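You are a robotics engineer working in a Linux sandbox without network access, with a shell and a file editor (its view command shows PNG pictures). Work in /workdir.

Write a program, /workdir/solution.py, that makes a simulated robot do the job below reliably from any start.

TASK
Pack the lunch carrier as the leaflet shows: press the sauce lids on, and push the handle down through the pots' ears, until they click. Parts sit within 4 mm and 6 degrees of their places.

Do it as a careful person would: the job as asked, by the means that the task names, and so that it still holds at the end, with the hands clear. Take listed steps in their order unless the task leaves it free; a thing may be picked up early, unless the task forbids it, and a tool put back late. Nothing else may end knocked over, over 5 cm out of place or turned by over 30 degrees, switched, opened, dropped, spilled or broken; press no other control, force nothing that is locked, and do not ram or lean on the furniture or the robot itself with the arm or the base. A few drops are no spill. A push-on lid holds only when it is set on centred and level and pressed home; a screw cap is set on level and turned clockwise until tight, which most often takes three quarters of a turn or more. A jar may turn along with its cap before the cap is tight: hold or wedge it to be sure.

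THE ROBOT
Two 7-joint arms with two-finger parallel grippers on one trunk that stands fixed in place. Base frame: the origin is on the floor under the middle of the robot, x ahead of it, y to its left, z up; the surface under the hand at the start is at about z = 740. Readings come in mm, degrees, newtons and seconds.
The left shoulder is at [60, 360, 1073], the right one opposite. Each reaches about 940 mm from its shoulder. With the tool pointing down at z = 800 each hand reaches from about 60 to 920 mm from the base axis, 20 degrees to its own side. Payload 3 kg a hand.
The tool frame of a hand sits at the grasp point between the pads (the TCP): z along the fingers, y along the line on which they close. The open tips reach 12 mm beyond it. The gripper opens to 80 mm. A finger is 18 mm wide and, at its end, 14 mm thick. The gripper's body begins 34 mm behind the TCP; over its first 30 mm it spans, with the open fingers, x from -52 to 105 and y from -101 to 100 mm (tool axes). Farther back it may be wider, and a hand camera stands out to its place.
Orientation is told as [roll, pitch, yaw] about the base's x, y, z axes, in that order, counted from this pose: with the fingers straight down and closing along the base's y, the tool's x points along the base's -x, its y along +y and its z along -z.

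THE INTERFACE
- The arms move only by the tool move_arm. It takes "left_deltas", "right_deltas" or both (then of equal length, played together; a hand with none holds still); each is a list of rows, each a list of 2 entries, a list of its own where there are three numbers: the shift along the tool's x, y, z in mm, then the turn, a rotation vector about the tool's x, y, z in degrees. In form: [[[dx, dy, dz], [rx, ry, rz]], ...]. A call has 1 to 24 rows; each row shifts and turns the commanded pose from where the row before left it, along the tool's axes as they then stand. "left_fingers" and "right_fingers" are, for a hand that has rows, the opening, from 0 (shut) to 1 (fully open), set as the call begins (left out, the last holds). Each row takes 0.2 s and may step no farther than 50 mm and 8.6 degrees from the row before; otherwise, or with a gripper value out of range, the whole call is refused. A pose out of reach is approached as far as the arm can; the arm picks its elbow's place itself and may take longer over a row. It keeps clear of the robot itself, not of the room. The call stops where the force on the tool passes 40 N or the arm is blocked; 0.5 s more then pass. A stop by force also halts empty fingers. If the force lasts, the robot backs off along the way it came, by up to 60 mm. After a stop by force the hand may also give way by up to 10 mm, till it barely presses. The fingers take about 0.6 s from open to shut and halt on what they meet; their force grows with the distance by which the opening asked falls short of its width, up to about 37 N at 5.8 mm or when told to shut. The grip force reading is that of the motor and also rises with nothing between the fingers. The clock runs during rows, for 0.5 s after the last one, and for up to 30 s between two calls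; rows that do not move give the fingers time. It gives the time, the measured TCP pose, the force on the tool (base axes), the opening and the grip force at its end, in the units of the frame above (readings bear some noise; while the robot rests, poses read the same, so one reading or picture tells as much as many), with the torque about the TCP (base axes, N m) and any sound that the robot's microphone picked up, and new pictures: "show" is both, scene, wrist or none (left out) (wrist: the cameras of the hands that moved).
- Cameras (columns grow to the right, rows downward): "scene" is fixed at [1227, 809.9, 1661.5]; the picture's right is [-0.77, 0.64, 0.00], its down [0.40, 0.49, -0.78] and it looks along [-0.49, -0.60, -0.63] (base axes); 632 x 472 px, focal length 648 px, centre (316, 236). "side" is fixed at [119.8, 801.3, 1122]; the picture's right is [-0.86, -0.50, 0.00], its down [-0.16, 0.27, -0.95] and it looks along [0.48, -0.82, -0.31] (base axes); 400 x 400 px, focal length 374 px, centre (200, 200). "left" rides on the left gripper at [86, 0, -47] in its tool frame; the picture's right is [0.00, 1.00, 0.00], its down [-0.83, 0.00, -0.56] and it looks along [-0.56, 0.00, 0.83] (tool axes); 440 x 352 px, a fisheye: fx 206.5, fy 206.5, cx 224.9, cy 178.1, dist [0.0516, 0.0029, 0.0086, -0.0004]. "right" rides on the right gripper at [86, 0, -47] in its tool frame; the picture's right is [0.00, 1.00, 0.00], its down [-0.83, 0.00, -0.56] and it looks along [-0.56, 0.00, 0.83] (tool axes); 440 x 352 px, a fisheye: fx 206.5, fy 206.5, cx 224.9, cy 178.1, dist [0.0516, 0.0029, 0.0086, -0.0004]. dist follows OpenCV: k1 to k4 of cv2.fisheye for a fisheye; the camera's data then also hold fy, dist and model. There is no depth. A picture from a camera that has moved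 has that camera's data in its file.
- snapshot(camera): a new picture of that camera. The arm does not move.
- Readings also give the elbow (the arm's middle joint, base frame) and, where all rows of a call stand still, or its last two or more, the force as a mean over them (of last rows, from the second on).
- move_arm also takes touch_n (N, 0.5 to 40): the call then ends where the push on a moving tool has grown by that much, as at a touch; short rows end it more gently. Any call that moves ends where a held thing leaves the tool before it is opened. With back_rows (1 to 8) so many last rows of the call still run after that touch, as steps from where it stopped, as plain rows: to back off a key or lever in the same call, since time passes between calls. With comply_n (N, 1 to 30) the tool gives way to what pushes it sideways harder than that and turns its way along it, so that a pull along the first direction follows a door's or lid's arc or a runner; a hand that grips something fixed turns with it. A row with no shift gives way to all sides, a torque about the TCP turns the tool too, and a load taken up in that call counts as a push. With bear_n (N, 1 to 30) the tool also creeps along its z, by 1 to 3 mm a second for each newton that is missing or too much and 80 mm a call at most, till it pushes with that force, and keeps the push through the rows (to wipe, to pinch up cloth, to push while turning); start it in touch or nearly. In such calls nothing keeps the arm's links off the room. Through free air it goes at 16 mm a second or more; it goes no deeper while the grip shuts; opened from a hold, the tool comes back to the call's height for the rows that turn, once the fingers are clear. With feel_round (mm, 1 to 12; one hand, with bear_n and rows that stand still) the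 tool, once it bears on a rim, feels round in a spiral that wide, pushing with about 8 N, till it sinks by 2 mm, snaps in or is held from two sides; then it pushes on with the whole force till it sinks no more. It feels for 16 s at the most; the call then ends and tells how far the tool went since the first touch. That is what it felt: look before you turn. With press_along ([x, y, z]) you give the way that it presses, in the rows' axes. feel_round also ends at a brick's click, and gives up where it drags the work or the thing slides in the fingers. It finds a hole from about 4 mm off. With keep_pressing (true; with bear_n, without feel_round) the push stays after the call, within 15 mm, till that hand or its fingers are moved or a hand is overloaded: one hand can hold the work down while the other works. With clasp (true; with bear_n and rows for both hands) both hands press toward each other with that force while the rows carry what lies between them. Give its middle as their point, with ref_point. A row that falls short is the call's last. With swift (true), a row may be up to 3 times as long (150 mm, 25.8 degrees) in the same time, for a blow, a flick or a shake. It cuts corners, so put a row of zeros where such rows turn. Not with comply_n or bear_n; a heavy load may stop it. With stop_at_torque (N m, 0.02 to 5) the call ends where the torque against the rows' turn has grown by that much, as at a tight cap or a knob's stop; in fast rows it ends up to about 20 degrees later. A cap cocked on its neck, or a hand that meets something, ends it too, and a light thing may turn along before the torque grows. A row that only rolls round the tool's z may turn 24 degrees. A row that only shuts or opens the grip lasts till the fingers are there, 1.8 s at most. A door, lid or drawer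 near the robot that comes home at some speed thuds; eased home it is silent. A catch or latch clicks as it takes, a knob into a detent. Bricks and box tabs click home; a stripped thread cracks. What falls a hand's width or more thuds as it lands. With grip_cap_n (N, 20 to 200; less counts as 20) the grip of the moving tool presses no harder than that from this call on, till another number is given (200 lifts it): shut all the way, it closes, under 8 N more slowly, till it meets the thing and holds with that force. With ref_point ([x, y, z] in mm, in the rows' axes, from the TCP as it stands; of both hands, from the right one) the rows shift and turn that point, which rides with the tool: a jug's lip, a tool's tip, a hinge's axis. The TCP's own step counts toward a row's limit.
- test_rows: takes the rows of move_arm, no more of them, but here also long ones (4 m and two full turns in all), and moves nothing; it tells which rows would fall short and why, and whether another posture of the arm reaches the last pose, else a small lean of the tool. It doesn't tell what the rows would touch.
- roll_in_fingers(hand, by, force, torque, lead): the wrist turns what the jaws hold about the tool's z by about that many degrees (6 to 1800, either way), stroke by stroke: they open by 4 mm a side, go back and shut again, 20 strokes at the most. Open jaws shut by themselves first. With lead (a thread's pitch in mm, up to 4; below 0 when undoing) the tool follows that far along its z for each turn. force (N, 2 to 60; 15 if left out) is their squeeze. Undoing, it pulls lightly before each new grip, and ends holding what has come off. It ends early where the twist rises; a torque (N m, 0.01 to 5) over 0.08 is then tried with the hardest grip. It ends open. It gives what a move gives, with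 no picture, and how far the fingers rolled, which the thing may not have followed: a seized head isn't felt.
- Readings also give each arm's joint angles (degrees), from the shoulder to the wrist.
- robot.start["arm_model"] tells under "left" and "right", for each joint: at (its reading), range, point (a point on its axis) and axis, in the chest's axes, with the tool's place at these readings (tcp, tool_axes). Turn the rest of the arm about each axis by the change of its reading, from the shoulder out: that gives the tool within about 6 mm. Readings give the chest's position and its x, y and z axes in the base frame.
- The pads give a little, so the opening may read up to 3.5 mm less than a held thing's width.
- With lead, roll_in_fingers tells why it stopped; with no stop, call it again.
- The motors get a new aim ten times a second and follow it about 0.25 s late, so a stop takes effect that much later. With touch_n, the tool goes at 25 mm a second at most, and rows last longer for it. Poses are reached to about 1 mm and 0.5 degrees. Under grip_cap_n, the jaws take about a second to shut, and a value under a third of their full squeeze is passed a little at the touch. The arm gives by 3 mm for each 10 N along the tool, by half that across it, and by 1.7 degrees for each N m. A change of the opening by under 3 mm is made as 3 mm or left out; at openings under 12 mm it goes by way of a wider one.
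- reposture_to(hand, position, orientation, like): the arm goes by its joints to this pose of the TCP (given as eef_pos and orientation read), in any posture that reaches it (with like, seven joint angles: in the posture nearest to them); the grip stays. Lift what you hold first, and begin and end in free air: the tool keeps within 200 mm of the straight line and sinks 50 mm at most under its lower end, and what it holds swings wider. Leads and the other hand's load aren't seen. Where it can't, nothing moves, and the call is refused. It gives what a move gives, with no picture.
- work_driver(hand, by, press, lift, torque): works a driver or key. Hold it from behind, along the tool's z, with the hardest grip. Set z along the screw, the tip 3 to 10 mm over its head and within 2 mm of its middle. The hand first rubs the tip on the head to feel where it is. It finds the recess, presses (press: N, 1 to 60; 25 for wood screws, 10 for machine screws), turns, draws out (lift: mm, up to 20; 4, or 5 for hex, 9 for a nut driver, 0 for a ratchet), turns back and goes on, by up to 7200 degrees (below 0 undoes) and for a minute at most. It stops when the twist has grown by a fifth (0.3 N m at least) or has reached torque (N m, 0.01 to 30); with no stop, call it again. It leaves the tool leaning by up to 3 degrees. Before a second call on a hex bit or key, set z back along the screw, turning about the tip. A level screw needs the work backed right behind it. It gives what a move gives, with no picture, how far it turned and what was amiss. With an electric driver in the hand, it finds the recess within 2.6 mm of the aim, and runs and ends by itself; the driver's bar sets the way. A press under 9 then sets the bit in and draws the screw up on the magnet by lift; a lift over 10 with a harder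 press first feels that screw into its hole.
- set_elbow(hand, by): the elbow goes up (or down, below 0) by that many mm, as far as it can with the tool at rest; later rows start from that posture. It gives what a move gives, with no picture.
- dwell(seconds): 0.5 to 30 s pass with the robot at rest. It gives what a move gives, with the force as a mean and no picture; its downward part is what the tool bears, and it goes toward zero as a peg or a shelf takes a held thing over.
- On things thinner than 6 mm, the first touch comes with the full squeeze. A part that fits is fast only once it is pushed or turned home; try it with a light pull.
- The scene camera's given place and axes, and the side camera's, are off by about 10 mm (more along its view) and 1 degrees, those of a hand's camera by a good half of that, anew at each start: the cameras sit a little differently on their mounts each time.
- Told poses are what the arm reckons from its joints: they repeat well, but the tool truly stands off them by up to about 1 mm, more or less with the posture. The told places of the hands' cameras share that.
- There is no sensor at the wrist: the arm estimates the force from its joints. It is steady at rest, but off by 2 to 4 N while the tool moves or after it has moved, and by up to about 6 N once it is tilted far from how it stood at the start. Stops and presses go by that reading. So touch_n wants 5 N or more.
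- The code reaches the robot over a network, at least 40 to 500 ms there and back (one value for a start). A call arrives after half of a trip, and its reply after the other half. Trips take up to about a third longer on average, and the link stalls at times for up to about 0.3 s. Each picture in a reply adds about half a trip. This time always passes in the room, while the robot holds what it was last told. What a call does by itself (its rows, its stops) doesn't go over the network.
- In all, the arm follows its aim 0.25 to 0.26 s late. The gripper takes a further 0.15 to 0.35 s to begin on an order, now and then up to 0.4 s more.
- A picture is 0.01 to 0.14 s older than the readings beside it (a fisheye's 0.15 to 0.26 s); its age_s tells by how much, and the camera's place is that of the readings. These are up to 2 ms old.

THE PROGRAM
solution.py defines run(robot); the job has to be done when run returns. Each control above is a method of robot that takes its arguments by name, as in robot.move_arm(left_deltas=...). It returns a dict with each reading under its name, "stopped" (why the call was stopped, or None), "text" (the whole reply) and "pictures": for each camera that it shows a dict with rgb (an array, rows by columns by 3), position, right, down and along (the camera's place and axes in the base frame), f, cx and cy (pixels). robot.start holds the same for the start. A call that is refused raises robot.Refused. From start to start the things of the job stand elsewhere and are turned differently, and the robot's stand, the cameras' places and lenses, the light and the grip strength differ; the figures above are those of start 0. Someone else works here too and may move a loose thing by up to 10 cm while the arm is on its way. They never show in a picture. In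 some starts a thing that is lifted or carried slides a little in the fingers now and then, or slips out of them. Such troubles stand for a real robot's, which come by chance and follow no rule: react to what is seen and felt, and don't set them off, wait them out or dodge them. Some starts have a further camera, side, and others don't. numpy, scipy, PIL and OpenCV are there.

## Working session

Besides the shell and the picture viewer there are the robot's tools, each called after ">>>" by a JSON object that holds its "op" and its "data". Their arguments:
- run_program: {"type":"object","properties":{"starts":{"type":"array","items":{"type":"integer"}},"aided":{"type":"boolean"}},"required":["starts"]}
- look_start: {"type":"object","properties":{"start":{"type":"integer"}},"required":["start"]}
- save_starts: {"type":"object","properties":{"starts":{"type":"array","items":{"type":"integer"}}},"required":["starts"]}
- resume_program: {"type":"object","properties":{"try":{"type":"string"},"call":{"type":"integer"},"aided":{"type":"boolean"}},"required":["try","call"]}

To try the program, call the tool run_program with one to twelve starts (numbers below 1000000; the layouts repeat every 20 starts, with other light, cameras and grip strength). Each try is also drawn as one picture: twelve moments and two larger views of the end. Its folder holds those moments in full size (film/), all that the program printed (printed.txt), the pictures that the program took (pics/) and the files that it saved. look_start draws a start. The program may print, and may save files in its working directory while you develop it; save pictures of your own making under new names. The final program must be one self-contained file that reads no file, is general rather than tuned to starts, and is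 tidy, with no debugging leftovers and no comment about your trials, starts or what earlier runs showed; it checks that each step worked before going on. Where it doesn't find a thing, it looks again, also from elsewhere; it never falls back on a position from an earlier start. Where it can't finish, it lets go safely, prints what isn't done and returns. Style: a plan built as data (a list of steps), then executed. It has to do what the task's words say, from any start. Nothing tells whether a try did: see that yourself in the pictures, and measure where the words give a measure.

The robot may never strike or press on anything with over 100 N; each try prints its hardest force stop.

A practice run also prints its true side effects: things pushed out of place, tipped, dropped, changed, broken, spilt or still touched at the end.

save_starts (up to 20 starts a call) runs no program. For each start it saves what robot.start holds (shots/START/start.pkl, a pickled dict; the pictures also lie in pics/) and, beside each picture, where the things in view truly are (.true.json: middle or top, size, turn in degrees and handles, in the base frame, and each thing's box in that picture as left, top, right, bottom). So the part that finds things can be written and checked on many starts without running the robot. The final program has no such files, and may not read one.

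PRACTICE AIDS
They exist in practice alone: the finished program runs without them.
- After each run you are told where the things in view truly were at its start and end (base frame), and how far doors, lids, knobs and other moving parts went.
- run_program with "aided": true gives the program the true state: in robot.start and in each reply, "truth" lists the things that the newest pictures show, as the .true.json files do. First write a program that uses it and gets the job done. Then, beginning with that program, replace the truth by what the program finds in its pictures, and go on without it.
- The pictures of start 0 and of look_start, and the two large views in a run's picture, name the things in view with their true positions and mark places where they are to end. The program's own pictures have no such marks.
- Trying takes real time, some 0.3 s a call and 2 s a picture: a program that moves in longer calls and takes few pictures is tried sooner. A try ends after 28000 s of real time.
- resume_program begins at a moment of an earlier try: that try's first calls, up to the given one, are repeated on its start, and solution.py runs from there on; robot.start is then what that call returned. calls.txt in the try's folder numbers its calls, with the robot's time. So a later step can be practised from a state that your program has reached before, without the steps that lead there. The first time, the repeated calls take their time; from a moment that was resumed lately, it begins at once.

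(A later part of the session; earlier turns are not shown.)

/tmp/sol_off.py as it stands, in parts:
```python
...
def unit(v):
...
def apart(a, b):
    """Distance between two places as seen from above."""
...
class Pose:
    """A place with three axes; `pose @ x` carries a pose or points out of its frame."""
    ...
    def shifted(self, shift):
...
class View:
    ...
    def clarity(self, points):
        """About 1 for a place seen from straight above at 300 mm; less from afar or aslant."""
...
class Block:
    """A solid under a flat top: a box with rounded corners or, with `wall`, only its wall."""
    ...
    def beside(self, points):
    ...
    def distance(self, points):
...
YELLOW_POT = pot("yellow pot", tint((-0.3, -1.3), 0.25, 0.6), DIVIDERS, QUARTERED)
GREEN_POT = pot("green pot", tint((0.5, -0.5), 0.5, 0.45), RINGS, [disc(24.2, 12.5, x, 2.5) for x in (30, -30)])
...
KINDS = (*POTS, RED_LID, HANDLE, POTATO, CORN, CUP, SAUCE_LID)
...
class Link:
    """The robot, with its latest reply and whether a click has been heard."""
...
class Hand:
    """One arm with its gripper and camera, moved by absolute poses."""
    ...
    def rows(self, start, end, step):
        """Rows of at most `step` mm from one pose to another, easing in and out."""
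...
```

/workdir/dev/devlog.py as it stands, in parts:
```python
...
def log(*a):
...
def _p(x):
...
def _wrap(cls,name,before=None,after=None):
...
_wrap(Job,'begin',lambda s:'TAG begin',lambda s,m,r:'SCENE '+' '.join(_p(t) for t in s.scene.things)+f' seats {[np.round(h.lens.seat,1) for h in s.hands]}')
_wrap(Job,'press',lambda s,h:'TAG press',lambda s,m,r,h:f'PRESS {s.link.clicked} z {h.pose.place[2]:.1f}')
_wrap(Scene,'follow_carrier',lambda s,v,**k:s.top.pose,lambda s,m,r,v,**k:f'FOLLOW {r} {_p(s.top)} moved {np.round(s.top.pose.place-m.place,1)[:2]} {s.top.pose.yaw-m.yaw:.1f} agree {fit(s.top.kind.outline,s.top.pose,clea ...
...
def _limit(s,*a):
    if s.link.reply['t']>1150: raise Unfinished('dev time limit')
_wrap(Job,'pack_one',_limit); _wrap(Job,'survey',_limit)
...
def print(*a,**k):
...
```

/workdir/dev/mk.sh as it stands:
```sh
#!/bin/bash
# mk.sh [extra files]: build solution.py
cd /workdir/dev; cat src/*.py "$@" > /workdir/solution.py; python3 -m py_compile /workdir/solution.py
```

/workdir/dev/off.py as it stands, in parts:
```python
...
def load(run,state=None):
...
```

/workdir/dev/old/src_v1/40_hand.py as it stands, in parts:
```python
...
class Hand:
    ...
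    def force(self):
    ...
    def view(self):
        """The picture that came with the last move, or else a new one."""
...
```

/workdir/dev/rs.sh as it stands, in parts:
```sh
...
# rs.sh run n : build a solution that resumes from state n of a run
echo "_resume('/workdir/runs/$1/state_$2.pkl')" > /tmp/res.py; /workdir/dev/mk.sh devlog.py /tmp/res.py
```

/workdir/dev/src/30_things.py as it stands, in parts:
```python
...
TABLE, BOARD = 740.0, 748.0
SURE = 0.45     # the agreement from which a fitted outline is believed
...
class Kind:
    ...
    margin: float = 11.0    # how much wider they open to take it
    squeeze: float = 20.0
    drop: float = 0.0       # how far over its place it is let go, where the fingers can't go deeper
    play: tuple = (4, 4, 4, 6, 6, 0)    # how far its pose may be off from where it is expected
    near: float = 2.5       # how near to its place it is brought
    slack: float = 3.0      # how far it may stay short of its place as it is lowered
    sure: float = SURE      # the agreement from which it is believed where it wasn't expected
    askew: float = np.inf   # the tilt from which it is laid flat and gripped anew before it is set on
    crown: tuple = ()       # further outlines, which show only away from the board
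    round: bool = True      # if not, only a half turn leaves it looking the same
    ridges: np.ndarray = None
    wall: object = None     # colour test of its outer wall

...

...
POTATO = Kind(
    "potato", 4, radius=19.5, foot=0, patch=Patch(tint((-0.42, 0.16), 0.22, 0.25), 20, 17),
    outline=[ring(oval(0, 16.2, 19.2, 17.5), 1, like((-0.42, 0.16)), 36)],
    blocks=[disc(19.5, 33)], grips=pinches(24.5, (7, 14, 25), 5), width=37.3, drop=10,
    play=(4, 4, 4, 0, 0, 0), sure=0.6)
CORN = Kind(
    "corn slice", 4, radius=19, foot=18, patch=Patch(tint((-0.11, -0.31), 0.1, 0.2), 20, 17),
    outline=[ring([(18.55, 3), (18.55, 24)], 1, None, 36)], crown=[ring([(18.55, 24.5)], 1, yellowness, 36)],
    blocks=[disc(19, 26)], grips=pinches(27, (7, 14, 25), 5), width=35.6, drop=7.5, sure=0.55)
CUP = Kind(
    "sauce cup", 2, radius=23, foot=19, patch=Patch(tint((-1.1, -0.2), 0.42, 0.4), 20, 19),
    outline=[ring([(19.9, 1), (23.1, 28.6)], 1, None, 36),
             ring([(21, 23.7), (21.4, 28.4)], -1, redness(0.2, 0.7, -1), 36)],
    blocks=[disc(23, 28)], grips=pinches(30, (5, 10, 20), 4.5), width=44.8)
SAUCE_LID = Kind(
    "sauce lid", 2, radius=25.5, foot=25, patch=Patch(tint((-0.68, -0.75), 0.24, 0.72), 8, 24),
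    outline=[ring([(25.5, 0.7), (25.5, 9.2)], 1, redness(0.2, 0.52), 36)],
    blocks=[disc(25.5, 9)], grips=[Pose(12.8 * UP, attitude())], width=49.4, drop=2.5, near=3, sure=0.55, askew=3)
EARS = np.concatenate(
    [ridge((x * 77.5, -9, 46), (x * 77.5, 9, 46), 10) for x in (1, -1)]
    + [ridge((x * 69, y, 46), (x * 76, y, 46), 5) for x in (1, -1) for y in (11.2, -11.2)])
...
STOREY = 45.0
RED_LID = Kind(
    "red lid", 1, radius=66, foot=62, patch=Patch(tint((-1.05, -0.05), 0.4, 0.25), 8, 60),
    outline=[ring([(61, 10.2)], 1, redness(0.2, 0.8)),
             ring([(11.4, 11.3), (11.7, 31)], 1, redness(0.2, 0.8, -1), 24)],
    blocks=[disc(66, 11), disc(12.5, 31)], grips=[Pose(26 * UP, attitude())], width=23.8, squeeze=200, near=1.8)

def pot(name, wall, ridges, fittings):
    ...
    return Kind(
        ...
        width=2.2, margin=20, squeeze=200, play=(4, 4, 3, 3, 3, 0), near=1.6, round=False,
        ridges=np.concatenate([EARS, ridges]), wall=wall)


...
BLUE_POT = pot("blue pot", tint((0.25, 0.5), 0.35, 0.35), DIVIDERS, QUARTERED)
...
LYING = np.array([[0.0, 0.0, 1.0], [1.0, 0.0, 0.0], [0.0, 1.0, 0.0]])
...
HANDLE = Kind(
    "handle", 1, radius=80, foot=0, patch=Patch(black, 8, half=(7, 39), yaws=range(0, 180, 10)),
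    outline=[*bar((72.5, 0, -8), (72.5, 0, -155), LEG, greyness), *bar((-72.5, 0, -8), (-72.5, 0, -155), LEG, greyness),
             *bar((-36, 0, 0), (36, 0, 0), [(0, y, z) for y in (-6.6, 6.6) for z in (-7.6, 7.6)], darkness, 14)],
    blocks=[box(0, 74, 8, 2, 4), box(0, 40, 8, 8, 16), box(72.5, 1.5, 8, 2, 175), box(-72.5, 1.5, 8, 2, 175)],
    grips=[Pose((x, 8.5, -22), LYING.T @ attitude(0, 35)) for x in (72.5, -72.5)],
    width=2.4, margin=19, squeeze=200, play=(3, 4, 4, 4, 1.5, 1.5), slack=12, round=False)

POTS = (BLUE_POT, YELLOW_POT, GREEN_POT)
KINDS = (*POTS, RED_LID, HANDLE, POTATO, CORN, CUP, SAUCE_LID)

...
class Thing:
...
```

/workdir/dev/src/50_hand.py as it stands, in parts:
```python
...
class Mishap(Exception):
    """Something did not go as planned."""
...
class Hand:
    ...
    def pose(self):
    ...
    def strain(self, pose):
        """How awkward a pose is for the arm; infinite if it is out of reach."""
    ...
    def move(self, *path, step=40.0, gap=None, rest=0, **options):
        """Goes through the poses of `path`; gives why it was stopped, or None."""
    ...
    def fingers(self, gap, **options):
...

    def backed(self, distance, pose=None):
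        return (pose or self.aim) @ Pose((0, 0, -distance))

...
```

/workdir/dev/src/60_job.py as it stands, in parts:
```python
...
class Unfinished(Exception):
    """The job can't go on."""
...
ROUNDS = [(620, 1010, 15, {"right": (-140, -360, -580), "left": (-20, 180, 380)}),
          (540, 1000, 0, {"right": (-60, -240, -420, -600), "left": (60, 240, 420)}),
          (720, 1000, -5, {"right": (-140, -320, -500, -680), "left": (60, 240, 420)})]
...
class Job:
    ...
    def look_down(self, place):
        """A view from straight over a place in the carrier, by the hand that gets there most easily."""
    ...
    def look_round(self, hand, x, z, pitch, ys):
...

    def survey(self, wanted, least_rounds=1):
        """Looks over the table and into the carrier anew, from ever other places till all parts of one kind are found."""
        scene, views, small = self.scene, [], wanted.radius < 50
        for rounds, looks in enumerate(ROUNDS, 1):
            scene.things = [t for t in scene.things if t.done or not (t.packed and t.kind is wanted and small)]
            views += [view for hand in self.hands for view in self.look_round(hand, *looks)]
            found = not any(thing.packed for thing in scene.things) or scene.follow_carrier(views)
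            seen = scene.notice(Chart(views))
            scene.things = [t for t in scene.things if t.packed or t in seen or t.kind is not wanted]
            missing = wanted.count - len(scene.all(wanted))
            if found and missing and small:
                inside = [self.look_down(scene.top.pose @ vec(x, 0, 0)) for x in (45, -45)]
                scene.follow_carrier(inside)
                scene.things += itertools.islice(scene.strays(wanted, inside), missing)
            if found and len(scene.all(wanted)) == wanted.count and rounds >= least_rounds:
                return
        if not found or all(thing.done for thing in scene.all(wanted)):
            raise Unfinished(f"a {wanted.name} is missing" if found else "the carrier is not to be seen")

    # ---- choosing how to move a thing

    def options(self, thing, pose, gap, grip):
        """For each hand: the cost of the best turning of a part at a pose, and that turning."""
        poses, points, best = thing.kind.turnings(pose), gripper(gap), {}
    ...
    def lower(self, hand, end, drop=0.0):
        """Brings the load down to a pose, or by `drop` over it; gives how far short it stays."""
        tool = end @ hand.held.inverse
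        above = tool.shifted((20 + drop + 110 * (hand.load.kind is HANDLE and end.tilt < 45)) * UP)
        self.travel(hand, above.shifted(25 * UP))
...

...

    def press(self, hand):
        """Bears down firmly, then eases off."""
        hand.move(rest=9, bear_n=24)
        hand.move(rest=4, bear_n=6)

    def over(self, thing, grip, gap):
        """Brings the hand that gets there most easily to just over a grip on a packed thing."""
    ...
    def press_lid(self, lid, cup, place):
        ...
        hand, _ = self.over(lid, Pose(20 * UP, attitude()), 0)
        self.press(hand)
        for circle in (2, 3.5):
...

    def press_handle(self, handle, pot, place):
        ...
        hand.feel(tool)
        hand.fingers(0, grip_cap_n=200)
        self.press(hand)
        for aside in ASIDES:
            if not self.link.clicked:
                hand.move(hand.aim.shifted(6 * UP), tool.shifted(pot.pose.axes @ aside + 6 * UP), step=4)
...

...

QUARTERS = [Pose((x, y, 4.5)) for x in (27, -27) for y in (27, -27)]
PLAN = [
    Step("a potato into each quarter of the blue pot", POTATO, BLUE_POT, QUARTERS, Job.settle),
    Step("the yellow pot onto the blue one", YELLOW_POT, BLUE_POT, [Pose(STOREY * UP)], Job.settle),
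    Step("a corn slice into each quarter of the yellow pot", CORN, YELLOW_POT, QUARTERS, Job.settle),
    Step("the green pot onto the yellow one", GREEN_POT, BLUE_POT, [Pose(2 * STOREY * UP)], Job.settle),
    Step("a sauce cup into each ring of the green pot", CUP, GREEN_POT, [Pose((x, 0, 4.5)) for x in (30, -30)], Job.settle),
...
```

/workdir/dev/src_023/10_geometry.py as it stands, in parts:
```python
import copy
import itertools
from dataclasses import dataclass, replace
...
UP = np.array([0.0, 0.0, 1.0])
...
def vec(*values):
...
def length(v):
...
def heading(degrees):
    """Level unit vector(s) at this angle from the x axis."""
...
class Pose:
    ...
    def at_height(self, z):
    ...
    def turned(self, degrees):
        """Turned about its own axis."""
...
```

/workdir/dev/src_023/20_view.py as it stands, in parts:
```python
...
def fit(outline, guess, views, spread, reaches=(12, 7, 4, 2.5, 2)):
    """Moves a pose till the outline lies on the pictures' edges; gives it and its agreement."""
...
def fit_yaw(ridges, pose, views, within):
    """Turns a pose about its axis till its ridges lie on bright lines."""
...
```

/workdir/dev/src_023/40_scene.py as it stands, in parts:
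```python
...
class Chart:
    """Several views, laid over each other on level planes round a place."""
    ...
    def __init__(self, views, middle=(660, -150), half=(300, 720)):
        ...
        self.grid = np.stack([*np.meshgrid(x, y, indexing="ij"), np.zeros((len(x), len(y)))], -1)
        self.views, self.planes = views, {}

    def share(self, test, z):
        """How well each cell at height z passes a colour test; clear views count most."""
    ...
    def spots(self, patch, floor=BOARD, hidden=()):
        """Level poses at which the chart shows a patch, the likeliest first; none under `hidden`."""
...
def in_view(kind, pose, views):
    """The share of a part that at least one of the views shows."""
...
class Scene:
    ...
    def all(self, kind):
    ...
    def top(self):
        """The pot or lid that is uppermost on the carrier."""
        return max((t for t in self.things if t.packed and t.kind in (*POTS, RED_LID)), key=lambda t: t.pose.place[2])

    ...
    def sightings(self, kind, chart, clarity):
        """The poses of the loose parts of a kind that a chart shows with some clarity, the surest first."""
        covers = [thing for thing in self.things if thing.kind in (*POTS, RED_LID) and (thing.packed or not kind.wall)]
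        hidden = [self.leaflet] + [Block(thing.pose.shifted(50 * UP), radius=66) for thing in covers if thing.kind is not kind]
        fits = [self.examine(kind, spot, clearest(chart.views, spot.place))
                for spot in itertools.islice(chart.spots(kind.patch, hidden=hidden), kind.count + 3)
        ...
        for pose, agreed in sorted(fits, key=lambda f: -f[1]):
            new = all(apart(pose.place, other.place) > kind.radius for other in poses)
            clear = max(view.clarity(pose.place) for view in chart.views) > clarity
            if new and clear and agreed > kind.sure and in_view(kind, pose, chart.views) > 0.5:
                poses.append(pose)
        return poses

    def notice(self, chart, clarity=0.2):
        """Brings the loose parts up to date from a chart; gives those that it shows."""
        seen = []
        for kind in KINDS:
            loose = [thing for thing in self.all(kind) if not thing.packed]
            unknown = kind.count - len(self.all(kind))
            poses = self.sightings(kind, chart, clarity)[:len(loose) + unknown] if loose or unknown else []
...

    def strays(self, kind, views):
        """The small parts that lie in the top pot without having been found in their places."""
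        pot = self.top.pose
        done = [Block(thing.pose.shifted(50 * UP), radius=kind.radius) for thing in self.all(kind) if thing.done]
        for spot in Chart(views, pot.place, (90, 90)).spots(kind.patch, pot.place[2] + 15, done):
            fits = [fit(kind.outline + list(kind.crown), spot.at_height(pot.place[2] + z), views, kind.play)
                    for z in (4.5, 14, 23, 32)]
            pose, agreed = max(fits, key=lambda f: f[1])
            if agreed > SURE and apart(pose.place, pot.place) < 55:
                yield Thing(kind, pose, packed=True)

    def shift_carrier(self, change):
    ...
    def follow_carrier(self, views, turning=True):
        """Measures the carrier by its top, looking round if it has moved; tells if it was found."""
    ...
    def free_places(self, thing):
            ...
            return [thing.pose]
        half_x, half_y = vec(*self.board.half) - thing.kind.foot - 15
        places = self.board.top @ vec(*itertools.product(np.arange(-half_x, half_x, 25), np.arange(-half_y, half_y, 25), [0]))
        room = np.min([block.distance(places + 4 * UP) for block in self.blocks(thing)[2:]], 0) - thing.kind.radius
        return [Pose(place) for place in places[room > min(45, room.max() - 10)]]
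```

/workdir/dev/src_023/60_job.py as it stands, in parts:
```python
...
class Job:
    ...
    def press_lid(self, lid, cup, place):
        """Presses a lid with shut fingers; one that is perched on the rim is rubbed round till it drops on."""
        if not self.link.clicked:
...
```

```bash
cd /workdir/runs; for d in 01[5-9]_* 02*_*; do [ -f $d/log.txt ] && awk -v d=$d '/^TAG/{tag=$0} /^TAG take/{take=$6" "$7} /held thing left/ && /^   #/{print d, substr(take,1,12), "|", substr(tag,5,10), "|", $1,$3,$4, substr($0, index($0,"["), 24), (index($0,"thud")?"THUD":""), substr($0,index($0,"stopped in row"),18)}' $d/log.txt; done | sed 's/\[ *[0-9. -]* |/ |/' | column -t | cut -c1-150; ls -d 01[5-9]_* 02*_* | wc -l
```

```text
67bash: column: command not found
```

```bash
cd /workdir/dev; cat > x_sl.py <<'E'
import glob,re
for run in sorted(glob.glob('/workdir/runs/0*')):
    try: L=open(run+'/log.txt').read().split('\n')
    except: continue
    take=tag=''
    for i,l in enumerate(L):
        if l.startswith('TAG'):
            tag=l[4:12]
            if 'take' in l: take=re.search(r'cost \d+ ([a-z ]+)',l); take=take.group(1) if take else ''
        if l.startswith('   #') and 'held thing left' in l:
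            p=re.search(r'\[([-\d., ]+)\]',l).group(1); thud=any('thud' in x for x in L[i:i+4])
            print(run[-12:],take,'|',tag,'|',l.split()[3],p,'THUD' if thud else '',re.search(r'row \d+',l).group(0))
E
python3 x_sl.py
```

```text
015_start102 potato | set pota | n3 652.6, -17.9, 831.0  row 3
015_start105 potato | take rig | n6 619.0, -171.7, 802.1  row 4
015_start106 corn slice | set corn | n2 613.0, -120.5, 847.0  row 2
015_start108 corn slice | take rig | n5 623.4, -244.6, 830.9  row 3
015_start111 corn slice | set corn | n2 617.2, -173.8, 847.9  row 2
017_start202 corn slice | set corn | n20 752.9, -305.2, 849.2  row 6
017_start202 sauce cup | set sauc | n14 623.5, 124.4, 897.0  row 8
017_start202 sauce cup | take lef | n6 599.2, 148.5, 802.8  row 6
017_start215 red lid | take lef | n6 748.1, 371.3, 797.5  row 6
017_start216 potato | take rig | n6 716.1, -172.6, 797.9  row 6
022_start310 potato | set pota | n14 629.4, -187.0, 877.4  row 14
022_start310 sauce cup | set sauc | n24 558.6, 103.8, 938.6 THUD row 12
022_start313 red lid | take lef | n6 774.3, 207.7, 795.7  row 6
023_start400 green pot | take rig | n6 468.6, 87.7, 815.1  row 6
023_start400 sauce cup | set sauc | n20 560.0, 254.9, 899.7  row 5
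023_start407 potato | take rig | n6 649.5, -178.0, 795.8  row 6
023_start409 sauce cup | set sauc | n17 632.2, 81.1, 925.2 THUD row 12
023_start409 sauce cup | set sauc | n21 620.7, 104.0, 862.4  row 3
023_start416 potato | set pota | n19 620.3, -191.6, 841.8  row 8
023_start416 potato | set pota | n10 644.5, -166.8, 841.9  row 4
023_start416 sauce cup | set sauc | n23 616.9, 39.8, 937.5 THUD row 18
023_start417 sauce cup | set sauc | n24 563.5, 158.4, 936.9 THUD row 13
023_start417 red lid | set red  | n17 737.2, 197.9, 798.3  row 1
025_start504 sauce cup | take rig | n6 556.6, 233.3, 802.4  row 6
025_start506 handle | take rig | n6 659.5, -412.1, 789.2  row 6
025_start508 red lid | take rig | n6 518.7, 3.0, 798.0  row 6
025_start510 corn slice | set corn | n13 507.3, -407.6, 835.2  row 4
025_start514 sauce cup | take lef | n6 634.8, 347.3, 802.8  row 6
025_start514 sauce lid | aside [4 | n10 478.4, 335.2, 807.7  row 10
025_start516 corn slice | set corn | n18 497.4, -228.1, 889.4 THUD row 8
025_start516 red lid | set red  | n20 692.9, 182.2, 896.9 THUD row 9
025_start516 red lid | set red  | n20 705.7, 221.9, 884.1  row 6
```

```bash
cd /workdir/dev; cat > x_rad.py <<'E'
import sys,glob,numpy as np,pickle,re,collections
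S=collections.defaultdict(list)
for run in sorted(sum((glob.glob(f'/workdir/runs/{a}*') for a in sys.argv[1:]),[])):
    f=open(run+'/replies.pkl','rb'); R=[]
    while True:
        try: R.append(pickle.load(f))
        except EOFError: break
    hand={}; h=None
    for l in open(run+'/log.txt'):
        if l.startswith('TAG take'): h=l.split()[2]
        m=re.match(r'\s+#(\d+)',l)
        if m: hand[int(m.group(1))]=h
    P={}; done=set(); Z={'blue':773,'yellow':818,'green':863,'red':898}; par={'yellow':'blue','green':'yellow','red':'green'}
    def add(k,e,c,n):
        sh=np.array([60,360 if hand[n]=='left' else -360]); r=c-sh; r=r/np.linalg.norm(r)
        S[k].append((e@r,e@[-r[1],r[0]],*e))
    for n,name,kw,r in R:
        T=r.get('truth') or []
        for t in T:
            k=t['name'].split()[0]
            if k in Z and abs(t['centre'][2]-Z[k])<2: P[k]=t
        for t in T:
            k=t['name'].split()[0]; c=np.array(t['centre'][:2])
            if k in par and abs(t['centre'][2]-Z[k])<2 and k not in done:
                done.add(k); add(k,c-P[par[k]]['centre'][:2],c,n)
            if k=='chilli' and abs(t['centre'][2]-857)<2:
                G=P['green']; a=np.radians(G['yaw']); d=30*np.array([np.cos(a),np.sin(a)]); s=np.sign((c-G['centre'][:2])@d)
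                if s not in done: done.add(s); add('cup',c-G['centre'][:2]-s*d,c,n)
    for k in par:
        if k in P: S['end '+k].append((0,0,*(np.array(P[k]['centre'][:2])-P['blue']['centre'][:2])))
for k,v in S.items():
    v=np.array(v); print(k,len(v),'rad,tan,x,y mean',v.mean(0).round(2),'sd',v.std(0).round(2))
E
python3 x_rad.py 022 023 025
```

```text
yellow 36 rad,tan,x,y mean [0.28 0.2  0.28 0.19] sd [0.79 0.63 0.84 0.57]
green 36 rad,tan,x,y mean [ 0.21 -0.52  0.36 -0.44] sd [0.69 0.86 0.71 0.83]
cup 72 rad,tan,x,y mean [ 0.73 -0.01  0.62 -0.26] sd [0.76 0.78 0.75 0.83]
red 35 rad,tan,x,y mean [0.62 0.39 0.57 0.14] sd [0.85 1.   0.93 1.02]
end yellow 36 rad,tan,x,y mean [0.   0.   0.28 0.06] sd [0.   0.   0.8  0.52]
end green 36 rad,tan,x,y mean [ 0.    0.    0.94 -0.36] sd [0.   0.   0.91 0.95]
end red 35 rad,tan,x,y mean [ 0.    0.    1.4  -0.31] sd [0.   0.   1.2  1.04]
```

```bash
cd /workdir/dev; cp -r src src_025; python3 - <<'E'
import re
def sub(f,a,b):
    s=open(f).read(); assert s.count(a)==1,(f,a,s.count(a)); open(f,'w').write(s.replace(a,b))
sub('src/40_scene.py','''        self.views, self.planes = views, {}
''','''        self.views, self.planes = views, {}
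        self.area = Block(Pose((*middle[:2], 0)), half)
''')
sub('src/40_scene.py','''            new = all(apart(pose.place, other.place) > kind.radius for other in poses)
            clear = max(view.clarity(pose.place) for view in chart.views) > clarity
            if new and clear and agreed > kind.sure and in_view(kind, pose, chart.views) > 0.5:
''','''            new = all(apart(pose.place, other.place) > kind.radius for other in poses)
            real = agreed > kind.sure and self.leaflet.distance(pose.place) > 0
            clear = max(view.clarity(pose.place) for view in chart.views) > clarity
            if new and real and clear and in_view(kind, pose, chart.views) > 0.5:
''')
sub('src/40_scene.py','''        """Brings the loose parts up to date from a chart; gives those that it shows."""
        seen = []
        for kind in KINDS:
            loose = [thing for thing in self.all(kind) if not thing.packed]
''','''        """Brings the loose parts in and near a chart up to date; gives those that it shows."""
        seen = []
        for kind in KINDS:
            loose = [t for t in self.all(kind) if not t.packed and chart.area.beside(t.pose.place) < 100]
''')
sub('src/50_hand.py','''    def backed(self, distance, pose=None):
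''','''    def drift(self, force):
        """How far the tool gives way from its shoulder when it bears down with this force."""
        return 0.075 * force * unit((self.aim.place - self.shoulder) * (1, 1, 0))

    def press(self):
        """Bears down lightly, firmly and lightly again, holding the tool against its drift."""
        self.move(rest=5, bear_n=6)
        self.move(self.aim.shifted(-self.drift(24)), rest=6, bear_n=24)
        self.move(self.aim.shifted(self.drift(18)), rest=3, bear_n=6)

    def backed(self, distance, pose=None):
''')
sub('src/60_job.py','''    def press(self, hand):
        """Bears down firmly, then eases off."""
        hand.move(rest=9, bear_n=24)
        hand.move(rest=4, bear_n=6)

''','')
s=open('src/60_job.py').read().replace('self.press(hand)','hand.press()'); open('src/60_job.py','w').write(s)
sub('src/60_job.py','''        tool = end @ hand.held.inverse
        above =''','''        tool = (end @ hand.held.inverse).shifted(-hand.drift(0 if drop else 7))
        above =''')
sub('devlog.py','''_wrap(Job,'press',lambda s,h:'TAG press',lambda s,m,r,h:f'PRESS {s.link.clicked} z {h.pose.place[2]:.1f}')''','''_wrap(Hand,'press',lambda s:'TAG press',lambda s,m,r:f'PRESS {s.link.clicked} z {s.pose.place[2]:.1f}')''')
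E
cat mock.py | head -80; ./mk.sh devlog.py; python3 mock.py 2 15 2>&1 | tail
```

```text
# mock.py layouts : run the job on an ideal robot, with perception patched out
import sys,os,pickle,time,numpy as np, camlib
os.chdir('/tmp')
G={}; exec(compile(open('/workdir/solution.py').read(),'/workdir/solution.py','exec'),G); globals().update({k:v for k,v in G.items() if k not in('print','__name__')})
NM={BLUE_POT:'blue',YELLOW_POT:'yellow',GREEN_POT:'green',RED_LID:'red',POTATO:'potato',CORN:'corn',CUP:'chilli',SAUCE_LID:'cup lid'}
PIC=pickle.load(open('/workdir/shots/0/start.pkl','rb'))['pictures']['right']
def scene_of(s):
    T=camlib.truth(s); y0=[t for t in T if 'yellow' in t['name']][0]['centre'][1]-175
    sc=Scene(Pose((600,y0,748)),upright((819,-42,740),2) if s==2 else Pose((830,y0,740)))
    for k,n in NM.items():
        for t in T:
            if n in t['name']:
                p=upright(vec(*t['centre'][:2],t['centre'][2]-t['size'][2]/2),0 if k.round else t['yaw'])
                if t['tilt'] and k is not POTATO:
                    c=vec(*t['centre']); st=4*np.eye(3); o=unit(sc.board.beside(c+st)-sc.board.beside(c-st)); R=turn(np.cross(UP,o)*t['tilt']); p=Pose(c-R[:,2]*t['size'][2]/2,R)
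                if k is POTATO: p=Pose(vec(*t['centre'])-16.4*UP)
                sc.things.append(Thing(k,p,k is BLUE_POT,k is BLUE_POT))
    sc.things.append(Thing(HANDLE,Pose((681,y0-335,756),LYING))); return sc
class R:
    class Refused(Exception): pass
    def __init__(s):
        s.P={'left':Pose((480,520,1040),attitude()),'right':Pose((480,-520,1040),attitude())}; s.g={'left':80,'right':80}; s.t=0; s.n=0; s.start=s.rep(); s.worst=[]
    def rep(s,**k):
        r={'t':s.t,'chest position':[0,0,1073],'stopped':None,'text':'','pictures':{},**k}
        for h,p in s.P.items():
            r[h+'_eef_pos']=p.place.tolist(); r[h+'_orientation']=Rotation.from_matrix(p.axes@FINGERS_DOWN).as_euler('xyz',degrees=True).round(2).tolist()
            r[h+'_finger_gap']=s.g[h]; r[h+'_grasp_force']=20; r[h+'_force']=[0,0,0]; r[h+'_joint angles']=[0]*7
            A=p.axes; r['pictures'][h]=dict(PIC,position=p@vec(86,0,-47),right=A@vec(0,1,0),down=A@vec(-.83,0,-.56),along=A@vec(-.56,0,.83))
        return r
    def move_arm(s,**k):
        h='left' if 'left_deltas' in k else 'right'; job=G['_JOB'][-1]; hand=job.hands[h=='left']; rows=k[h+'_deltas']; assert 0<len(rows)<=24
        if h+'_fingers' in k:
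            s.g[h]=80*k[h+'_fingers']
            if s.g[h]==0 and 'grip_cap_n' in k: s.g[h]=14 if R.kind is None else R.kind.width
        for d,t in rows:
            assert length(vec(*d))<=50 and length(vec(*t))<=8.6,(d,t)
            s.P[h]=s.P[h]@Pose(d,turn(t))
            if hand.strain(s.P[h])==np.inf: s.worst.append(f'reach{s.P[h].place.round()}')
            if job.scene:
                pts=s.P[h]@gripper(s.g[h])
                for t in job.scene.things+[None]:
                    if t is hand.load or (t and t.kind is R.kind): continue
                    d=min(b.distance(pts).min() for b in (t.blocks if t else job.scene.blocks()[:3]))
                    if d<-0.5: s.worst.append(f'hit {t.kind.name if t else "ground"} {d:.0f} with {R.kind and R.kind.name}')
        s.t+=0.2*len(rows)+1; s.n+=1
        return s.rep(**({'heard':'snap'} if 'bear_n' in k else {}))
G['fit']=lambda o,g,v,s,r=None:(g,.8); G['fit_yaw']=lambda r,p,v,w:p
Scene.notice=lambda s,*a,**k:list(s.things); Scene.examine=lambda s,k,spot,v:(spot,0.)
_t=Job.take
def take(s,r): R.kind=r.thing.kind; R.out.append(f'{R.kind.name[:2] if R.kind is not SAUCE_LID else "li"}{r.hand.name[0].upper()}{r.cost:.0f}/{180-r.grip.tilt:.0f}'); return _t(s,r)
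Job.take=take
if __name__=='__main__':
  for s in map(int,sys.argv[1:]):
    def begin(j): j.scene=scene_of(s)
    Job.begin=begin; R.out=[]; R.kind=None; r=R(); t0=time.time(); G['run'](r)
    print(s,f'{time.time()-t0:.0f}s sim {r.t:.0f} calls {r.n}',' '.join(R.out),sorted(set(r.worst))[:6])
The lunch carrier is packed.
2 11s sim 674 calls 309 poR31/7 poR36/7 poR39/7 poR63/7 yeR7/0 coR31/7 coR35/7 coR35/7 coR55/14 grR5/0 saL17/10 saL17/5 liL31/0 liL45/0 liL29/0 reL11/0 haR26/55 []
The lunch carrier is packed.
15 13s sim 723 calls 328 poR32/7 poR36/7 poR35/7 poR42/7 yeR6/0 coR29/7 coR34/7 coR34/7 coR47/7 grR5/0 saL15/5 saL20/5 liL30/0 liL25/0 liR41/0 liL29/0 reL11/0 haR26/55 []
```

```bash
cd /workdir/dev; ./mk.sh; python3 - <<'E'
import ast,re,collections
s=open('/workdir/solution.py').read(); t=ast.parse(s)
names=set()
for n in ast.walk(t):
    if isinstance(n,(ast.FunctionDef,ast.ClassDef)): names.add(n.name)
    elif isinstance(n,ast.Name) and isinstance(n.ctx,ast.Store): names.add(n.id)
    elif isinstance(n,ast.Attribute) and isinstance(n.ctx,ast.Store): names.add(n.attr)
    elif isinstance(n,ast.alias): names.add((n.asname or n.name).split('.')[0])
    elif isinstance(n,ast.arg): names.add(n.arg)
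loads=collections.Counter([n.id for n in ast.walk(t) if isinstance(n,ast.Name) and isinstance(n.ctx,ast.Load)]+[n.attr for n in ast.walk(t) if isinstance(n,ast.Attribute) and isinstance(n.ctx,ast.Load)])
print('unused:',[n for n in names if not loads[n]])
for f in ast.walk(t):
    if isinstance(f,ast.FunctionDef):
        used={n.id for n in ast.walk(f) if isinstance(n,ast.Name) and isinstance(n.ctx,ast.Load)}
        st={n.id for n in ast.walk(f) if isinstance(n,ast.Name) and isinstance(n.ctx,ast.Store)}|{a.arg for a in f.args.args}
        u=st-used-{'_','self'}
        if u: print(f.name,u)
for i,l in enumerate(s.split('\n'),1):
    if len(l)>120: print(i,len(l),l.strip()[:150])
E
```

```text
unused: ['run', '__matmul__', '_', '__init__']
132 128 """What is known of one hand's camera: its true seat, its colour balance and the shift that makes it agree with the hand."""
387 127 return self.top @ np.concatenate([rim - depth * UP for depth in np.linspace(0, self.depth, 2 + int(self.depth // 40))])
677 123 return [(spot.at_height(BOARD + 8).turned(side) @ Pose(axes=LYING), (10, 0, 10, 0, 5, 0)) for side in (0, 180)]
696 127 hidden = [self.leaflet] + [Block(thing.pose.shifted(50 * UP), radius=66) for thing in covers if thing.kind is not kind]
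753 122 self.shift_carrier(fit_yaw(pot.kind.ridges if pot is top else EARS, level, views, within) @ level.inverse)
762 126 places = self.board.top @ vec(*itertools.product(np.arange(-half_x, half_x, 25), np.arange(-half_y, half_y, 25), [0]))
779 123 points += [((2 * x - 1) * wide, side * (gap / 2 + y * thick), z) for x in steps for y in steps for side in (1, -1)]
1064 122 """Looks over the table and into the carrier anew, from ever other places till all parts of one kind are found."""
1120 124 """Looks twice on the way down to a thing; gives the tool's pose to grip it, or None if it lies elsewhere by now."""
1161 132 shifts = [z * UP + out * way for z in (60, 100, 150) for out in (0, 50, 100, 150) for way in heading(np.arange(0, 360, 45))]
1166 133 return 100 * unseen + length(shift) / 15 + hand.strain(there.hand_pose) - 10 * min(there.clarity(outlines[0]).min(), 0.7)
1303 128 """Presses a lid with shut fingers; one that is perched on the rim is rubbed round the cup's middle till it drops on."""
1311 126 hand.move(*(middle.shifted(circle * way) for way in heading(np.arange(0, 361, 30))), middle, step=4, bear_n=8)
1405 124 Step("a sauce cup into each ring of the green pot", CUP, GREEN_POT, [Pose((x, 0, 4.5)) for x in (30, -30)], Job.settle),
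1408 121 Step("the handle pushed down through the ears", HANDLE, BLUE_POT, [Pose(196.4 * UP)], Job.press_handle, clicks=True),
```

```bash
cd /workdir/dev; cat > /tmp/ed.py <<'E'
def sub(f,a,b):
    f='/workdir/dev/'+f; s=open(f).read(); assert s.count(a)==1,(f,a,s.count(a)); open(f,'w').write(s.replace(a,b))
E
python3 - <<'E'
import sys; sys.path.insert(0,'/tmp')
from ed import sub
G,V,T,S,H,J=('src/'+n for n in ('10_geometry.py','20_view.py','30_things.py','40_scene.py','50_hand.py','60_job.py'))
sub(G,'import copy\n','''"""Packs the lunch carrier as its leaflet shows.

The hands' cameras are first calibrated on the pots' rims, and all parts are found by their colours
and outlines. PLAN, at the end of this file, lists the leaflet's steps. Each part is measured again
from near, carried, set on a freshly measured place and then checked by sight or by its click.
Lengths are in mm, angles in degrees.
"""

import copy
''')
sub(V,'''"""What is known of one hand's camera: its true seat, its colour balance and the shift that makes it agree with the hand."""''','''"""One hand's camera: its true seat, its colour balance and the shift that makes it agree with the hand."""''')
sub(T,'''        return self.top @ np.concatenate([rim - depth * UP for depth in np.linspace(0, self.depth, 2 + int(self.depth // 40))])
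''','''        depths = np.linspace(0, self.depth, 2 + int(self.depth // 40))
        return self.top @ np.concatenate([rim - depth * UP for depth in depths])
''')
sub(T,'''    crown: tuple = () ''','''    perches: tuple = (4.5, 14, 23, 32)  # how high over the carrier's top part it lies if it has fallen there
    crown: tuple = () ''')
sub(T,'''squeeze=200, near=1.8)''','''squeeze=200, near=1.8,
    perches=(STOREY, STOREY + 5))''')
sub(T,'''        ridges=np.concatenate([EARS, ridges]), wall=wall)''','''        perches=(STOREY, STOREY + 5), ridges=np.concatenate([EARS, ridges]), wall=wall)''')
sub(T,'''slack=12, round=False)''','''slack=12, perches=(64,), round=False)''')
sub(S,'''            return [(spot.at_height(BOARD + 8).turned(side) @ Pose(axes=LYING), (10, 0, 10, 0, 5, 0)) for side in (0, 180)]
''','''            spot = spot.at_height(BOARD + 8)
            return [(spot.turned(side) @ Pose(axes=LYING), (10, 0, 10, 0, 5, 0)) for side in (0, 180)]
''')
sub(S,'''        covers = [thing for thing in self.things if thing.kind in (*POTS, RED_LID) and (thing.packed or not kind.wall)]
        hidden = [self.leaflet] + [Block(thing.pose.shifted(50 * UP), radius=66) for thing in covers if thing.kind is not kind]
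''','''        covers = [t for t in self.things if t.kind in TIERS and t.kind is not kind and (t.packed or not kind.wall)]
        hidden = [self.leaflet] + [Block(thing.pose.shifted(50 * UP), radius=66) for thing in covers]
''')
sub(T,'''KINDS = (*POTS, RED_LID, HANDLE, POTATO, CORN, CUP, SAUCE_LID)''','''TIERS = (*POTS, RED_LID)
CONTENTS = (POTATO, CORN, CUP, SAUCE_LID)
KINDS = (*TIERS, HANDLE, *CONTENTS)''')
sub(S,'t.packed and t.kind in (*POTS, RED_LID))','t.packed and t.kind in TIERS)')
sub(S,'''                self.shift_carrier(fit_yaw(pot.kind.ridges if pot is top else EARS, level, views, within) @ level.inverse)
''','''                turned = fit_yaw(pot.kind.ridges if pot is top else EARS, level, views, within)
                self.shift_carrier(turned @ level.inverse)
''')
sub(S,'''        half_x, half_y = vec(*self.board.half) - thing.kind.foot - 15
        places = self.board.top @ vec(*itertools.product(np.arange(-half_x, half_x, 25), np.arange(-half_y, half_y, 25), [0]))
''','''        xs, ys = (np.arange(-half, half, 25) for half in vec(*self.board.half) - thing.kind.foot - 15)
        places = self.board.top @ vec(*itertools.product(xs, ys, [0]))
''')
sub(S,'''        """The small parts that lie in the top pot without having been found in their places."""
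        pot = self.top.pose
        done = [Block(thing.pose.shifted(50 * UP), radius=kind.radius) for thing in self.all(kind) if thing.done]
        for spot in Chart(views, pot.place, (90, 90)).spots(kind.patch, pot.place[2] + 15, done):
            fits = [fit(kind.outline + list(kind.crown), spot.at_height(pot.place[2] + z), views, kind.play)
                    for z in (4.5, 14, 23, 32)]
            pose, agreed = max(fits, key=lambda f: f[1])
            if agreed > SURE and apart(pose.place, pot.place) < 55:
                yield Thing(kind, pose, packed=True)
''','''        """The parts that lie in or on the carrier's top without having been found in their places."""
        top = self.top.pose.place
        done = [Block(thing.pose.shifted(50 * UP), radius=kind.radius) for thing in self.all(kind) if thing.done]
        for spot in Chart(views, top, (120, 120)).spots(kind.patch, top[2] + np.mean(kind.perches), done):
            fits = [fit(kind.outline + list(kind.crown), spot.turned(90).at_height(top[2] + z), views, kind.play)
                    for z in kind.perches]
            pose, agreed = max(fits, key=lambda f: f[1])
            if agreed > SURE and apart(pose.place, top) < 60:
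                yield Thing(kind, fit_yaw(kind.ridges, pose, views, 90) if kind.wall else pose, packed=True)
''')
sub(H,'''        points += [((2 * x - 1) * wide, side * (gap / 2 + y * thick), z) for x in steps for y in steps for side in (1, -1)]
''','''        points += [((2 * x - 1) * wide, side * (gap / 2 + y * thick), z)
                   for x, y, side in itertools.product(steps, steps, (1, -1))]
''')
s=open(J).read(); a=s.index('    def survey('); b=s.index('    # ---- choosing how')
s=s[:a]+'''    def survey(self, wanted, least_rounds=1):
        """Looks over the table and the carrier anew, from ever other places, till all parts of a kind are found."""
        scene, views = self.scene, []
        for rounds, looks in enumerate(ROUNDS, 1):
            scene.things = [t for t in scene.things if t.done or not t.packed]
            views += [view for hand in self.hands for view in self.look_round(hand, *looks)]
            if wanted in CONTENTS:
                scene.follow_carrier(views)
            seen, above = scene.notice(Chart(views)), []
            scene.things = [t for t in scene.things if t.packed or t in seen or t.kind is not wanted]
            missing = wanted.count - len(scene.all(wanted))
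            if missing and wanted is not BLUE_POT:
                above = [self.look_down(scene.top.pose @ vec(x, 0, 0)) for x in (45, -45)]
                scene.things += itertools.islice(scene.strays(wanted, above), missing)
            found = wanted is BLUE_POT or scene.follow_carrier(views + above)
            if found and len(scene.all(wanted)) == wanted.count and rounds >= least_rounds:
                return
        if all(thing.done for thing in scene.all(wanted)):
            raise Unfinished(f"a {wanted.name} is missing")
        if not found:
            raise Unfinished("the carrier is not to be seen")

'''+s[b:]
open(J,'w').write(s)
sub(J,'''"""Looks twice on the way down to a thing; gives the tool's pose to grip it, or None if it lies elsewhere by now."""''','''"""Looks twice on the way down to a thing; gives the tool's pose to grip it, or None if it has moved."""''')
sub(J,'''        shifts = [z * UP + out * way for z in (60, 100, 150) for out in (0, 50, 100, 150) for way in heading(np.arange(0, 360, 45))]
''','''        ways = heading(np.arange(0, 360, 45))
        shifts = [z * UP + out * way for z in (60, 100, 150) for out in (0, 50, 100, 150) for way in ways]
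''')
sub(J,'''            return 100 * unseen + length(shift) / 15 + hand.strain(there.hand_pose) - 10 * min(there.clarity(outlines[0]).min(), 0.7)
''','''            clarity = min(there.clarity(outlines[0]).min(), 0.7)
            return 100 * unseen - 10 * clarity + length(shift) / 15 + hand.strain(there.hand_pose)
''')
sub(J,'''"""Presses a lid with shut fingers; one that is perched on the rim is rubbed round the cup's middle till it drops on."""''','''"""Presses a lid with shut fingers; one that is perched on the rim is rubbed round till it drops on."""''')
sub(J,'''                hand.move(*(middle.shifted(circle * way) for way in heading(np.arange(0, 361, 30))), middle, step=4, bear_n=8)
''','''                lap = [middle.shifted(circle * way) for way in heading(np.arange(0, 361, 30))]
                hand.move(*lap, middle, step=4, bear_n=8)
''')
sub(J,'''        hand.fingers(0, grip_cap_n=200)
''','''        hand.fingers(0, grip_cap_n=200)
        if hand.gap < 8:
            raise Mishap("the fingers missed the handle's bar")
''')
sub(J,'''QUARTERS = [Pose((x, y, 4.5)) for x in (27, -27) for y in (27, -27)]
''','''QUARTERS = [Pose((x, y, 4.5)) for x in (27, -27) for y in (27, -27)]
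HALVES = [Pose((x, 0, 4.5)) for x in (30, -30)]
''')
sub(J,'''GREEN_POT, [Pose((x, 0, 4.5)) for x in (30, -30)], Job.settle)''','''GREEN_POT, HALVES, Job.settle)''')
sub(J,'''"the handle pushed down through the ears"''','''"the handle pushed through the ears"''')
E
./mk.sh; awk 'length>120{print FILENAME": "FNR": "$0}' /workdir/solution.py; grep -n -A14 'def check_hold' src/50_hand.py | head -3; cat rec.py
```

```text
174:    def check_hold(self, view):
175-        """Finds how far the load has slid down in the fingers; gives what the view shows past it."""
176-        kind = self.load.kind
import glob, pickle, re, cv2, numpy as np
def load(run):
    run=glob.glob(f'/workdir/runs/*{run}')[-1] if not run.startswith('/') else run
    out=[]; f=open(run+'/replies.pkl','rb')
    while True:
        try: out.append(pickle.load(f))
        except EOFError: break
    files={c:sorted(glob.glob(f'{run}/pics/*_{c}.png'),key=lambda p:int(p.split('/')[-1].split('_')[0])) for c in ('left','right','scene','side')}
    tags={}; tag=None
    for l in open(run+'/log.txt'):
        if l.startswith('TAG'): tag=l[4:].strip()
        m=re.match(r'\s+#(\d+)',l)
        if m: tags[int(m.group(1))]=tag
    for n,name,kw,r in out:
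        r['tag']=tags.get(n); r['n']=n
        for c,p in (r.get('pictures') or {}).items():
            if files[c] and not (n==0 and not files[c][0].split('/')[-1].startswith('000')):
                p['file']=files[c].pop(0); p['rgb']=cv2.imread(p['file'])[:,:,::-1].copy()
    return out
```

```bash
cd /workdir/dev; cat > stress.py <<'E'


import random as _r, os as _os
_RNG=_r.Random(_os.urandom(8)); _ARM=[]
_PLAN={}
for _k in _RNG.sample([YELLOW_POT,GREEN_POT,RED_LID,HANDLE],2): _PLAN[_k]=_RNG.choice([0,1,2,2,3])
for _k in _RNG.sample([CORN,CUP,SAUCE_LID,POTATO],2): _PLAN[_k]=_RNG.choice([0,0,0,1,2])
def _arm(s,r,h,p):
    if r.thing.kind in _PLAN and (r.thing.kind.count==1 or _RNG.random()<.6): _ARM[:]=[_PLAN.pop(r.thing.kind),r.hand]
_wrap(Job,'set_on',_arm)
_mv=Link.move_arm
def _move(s,**k):
    if _ARM and _ARM[1].load and 'show' not in k:
        h=_ARM[1]; key=h.name+'_deltas'
        if key in k and h.name+'_fingers' not in k:
            _ARM[0]-=1
            if _ARM[0]<0:
                _ARM.clear(); rows=k[key]; i=_RNG.randrange(max(len(rows)-2,1))
                if i: _mv(s,**{key:rows[:i]})
                _mv(s,**{key:rows[i:i+4]+[Hand.STILL]*2,h.name+'_fingers':min((h.gap+5)/80,1)})
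                log('DROPPED',h.load.kind.name,_p(h.pose@h.held))
                _mv(s,**{key:[Hand.STILL]*6,'show':'scene'})
                log('LANDED',[(t['name'],t['centre'],t['tilt']) for t in s.reply.get('truth') or [] if h.load.kind.name.split()[0 if h.load.kind is not SAUCE_LID else 1] in t['name']])
                _mv(s,**{key:[Hand.STILL]*4,h.name+'_fingers':0})
                return 'the held thing left the tool (staged)'
    return _mv(s,**k)
Link.move_arm=_move
E
sed -i "s/reply\['t'\]>1150/reply['t']>1500/" devlog.py; ./mk.sh devlog.py; python3 mock.py 3 | tail -2; ./mk.sh devlog.py stress.py
```

```text
Not done: the handle pushed through the ears. Reason: a handle is missing.
3 13s sim 766 calls 352 poR33/7 poR37/7 poR35/7 poR46/7 yeR5/0 coR28/7 coR33/7 coR33/7 coR38/7 grR2/0 saL15/10 saL19/5 liL31/0 liL33/0 reL12/0 haR26/55 []
```

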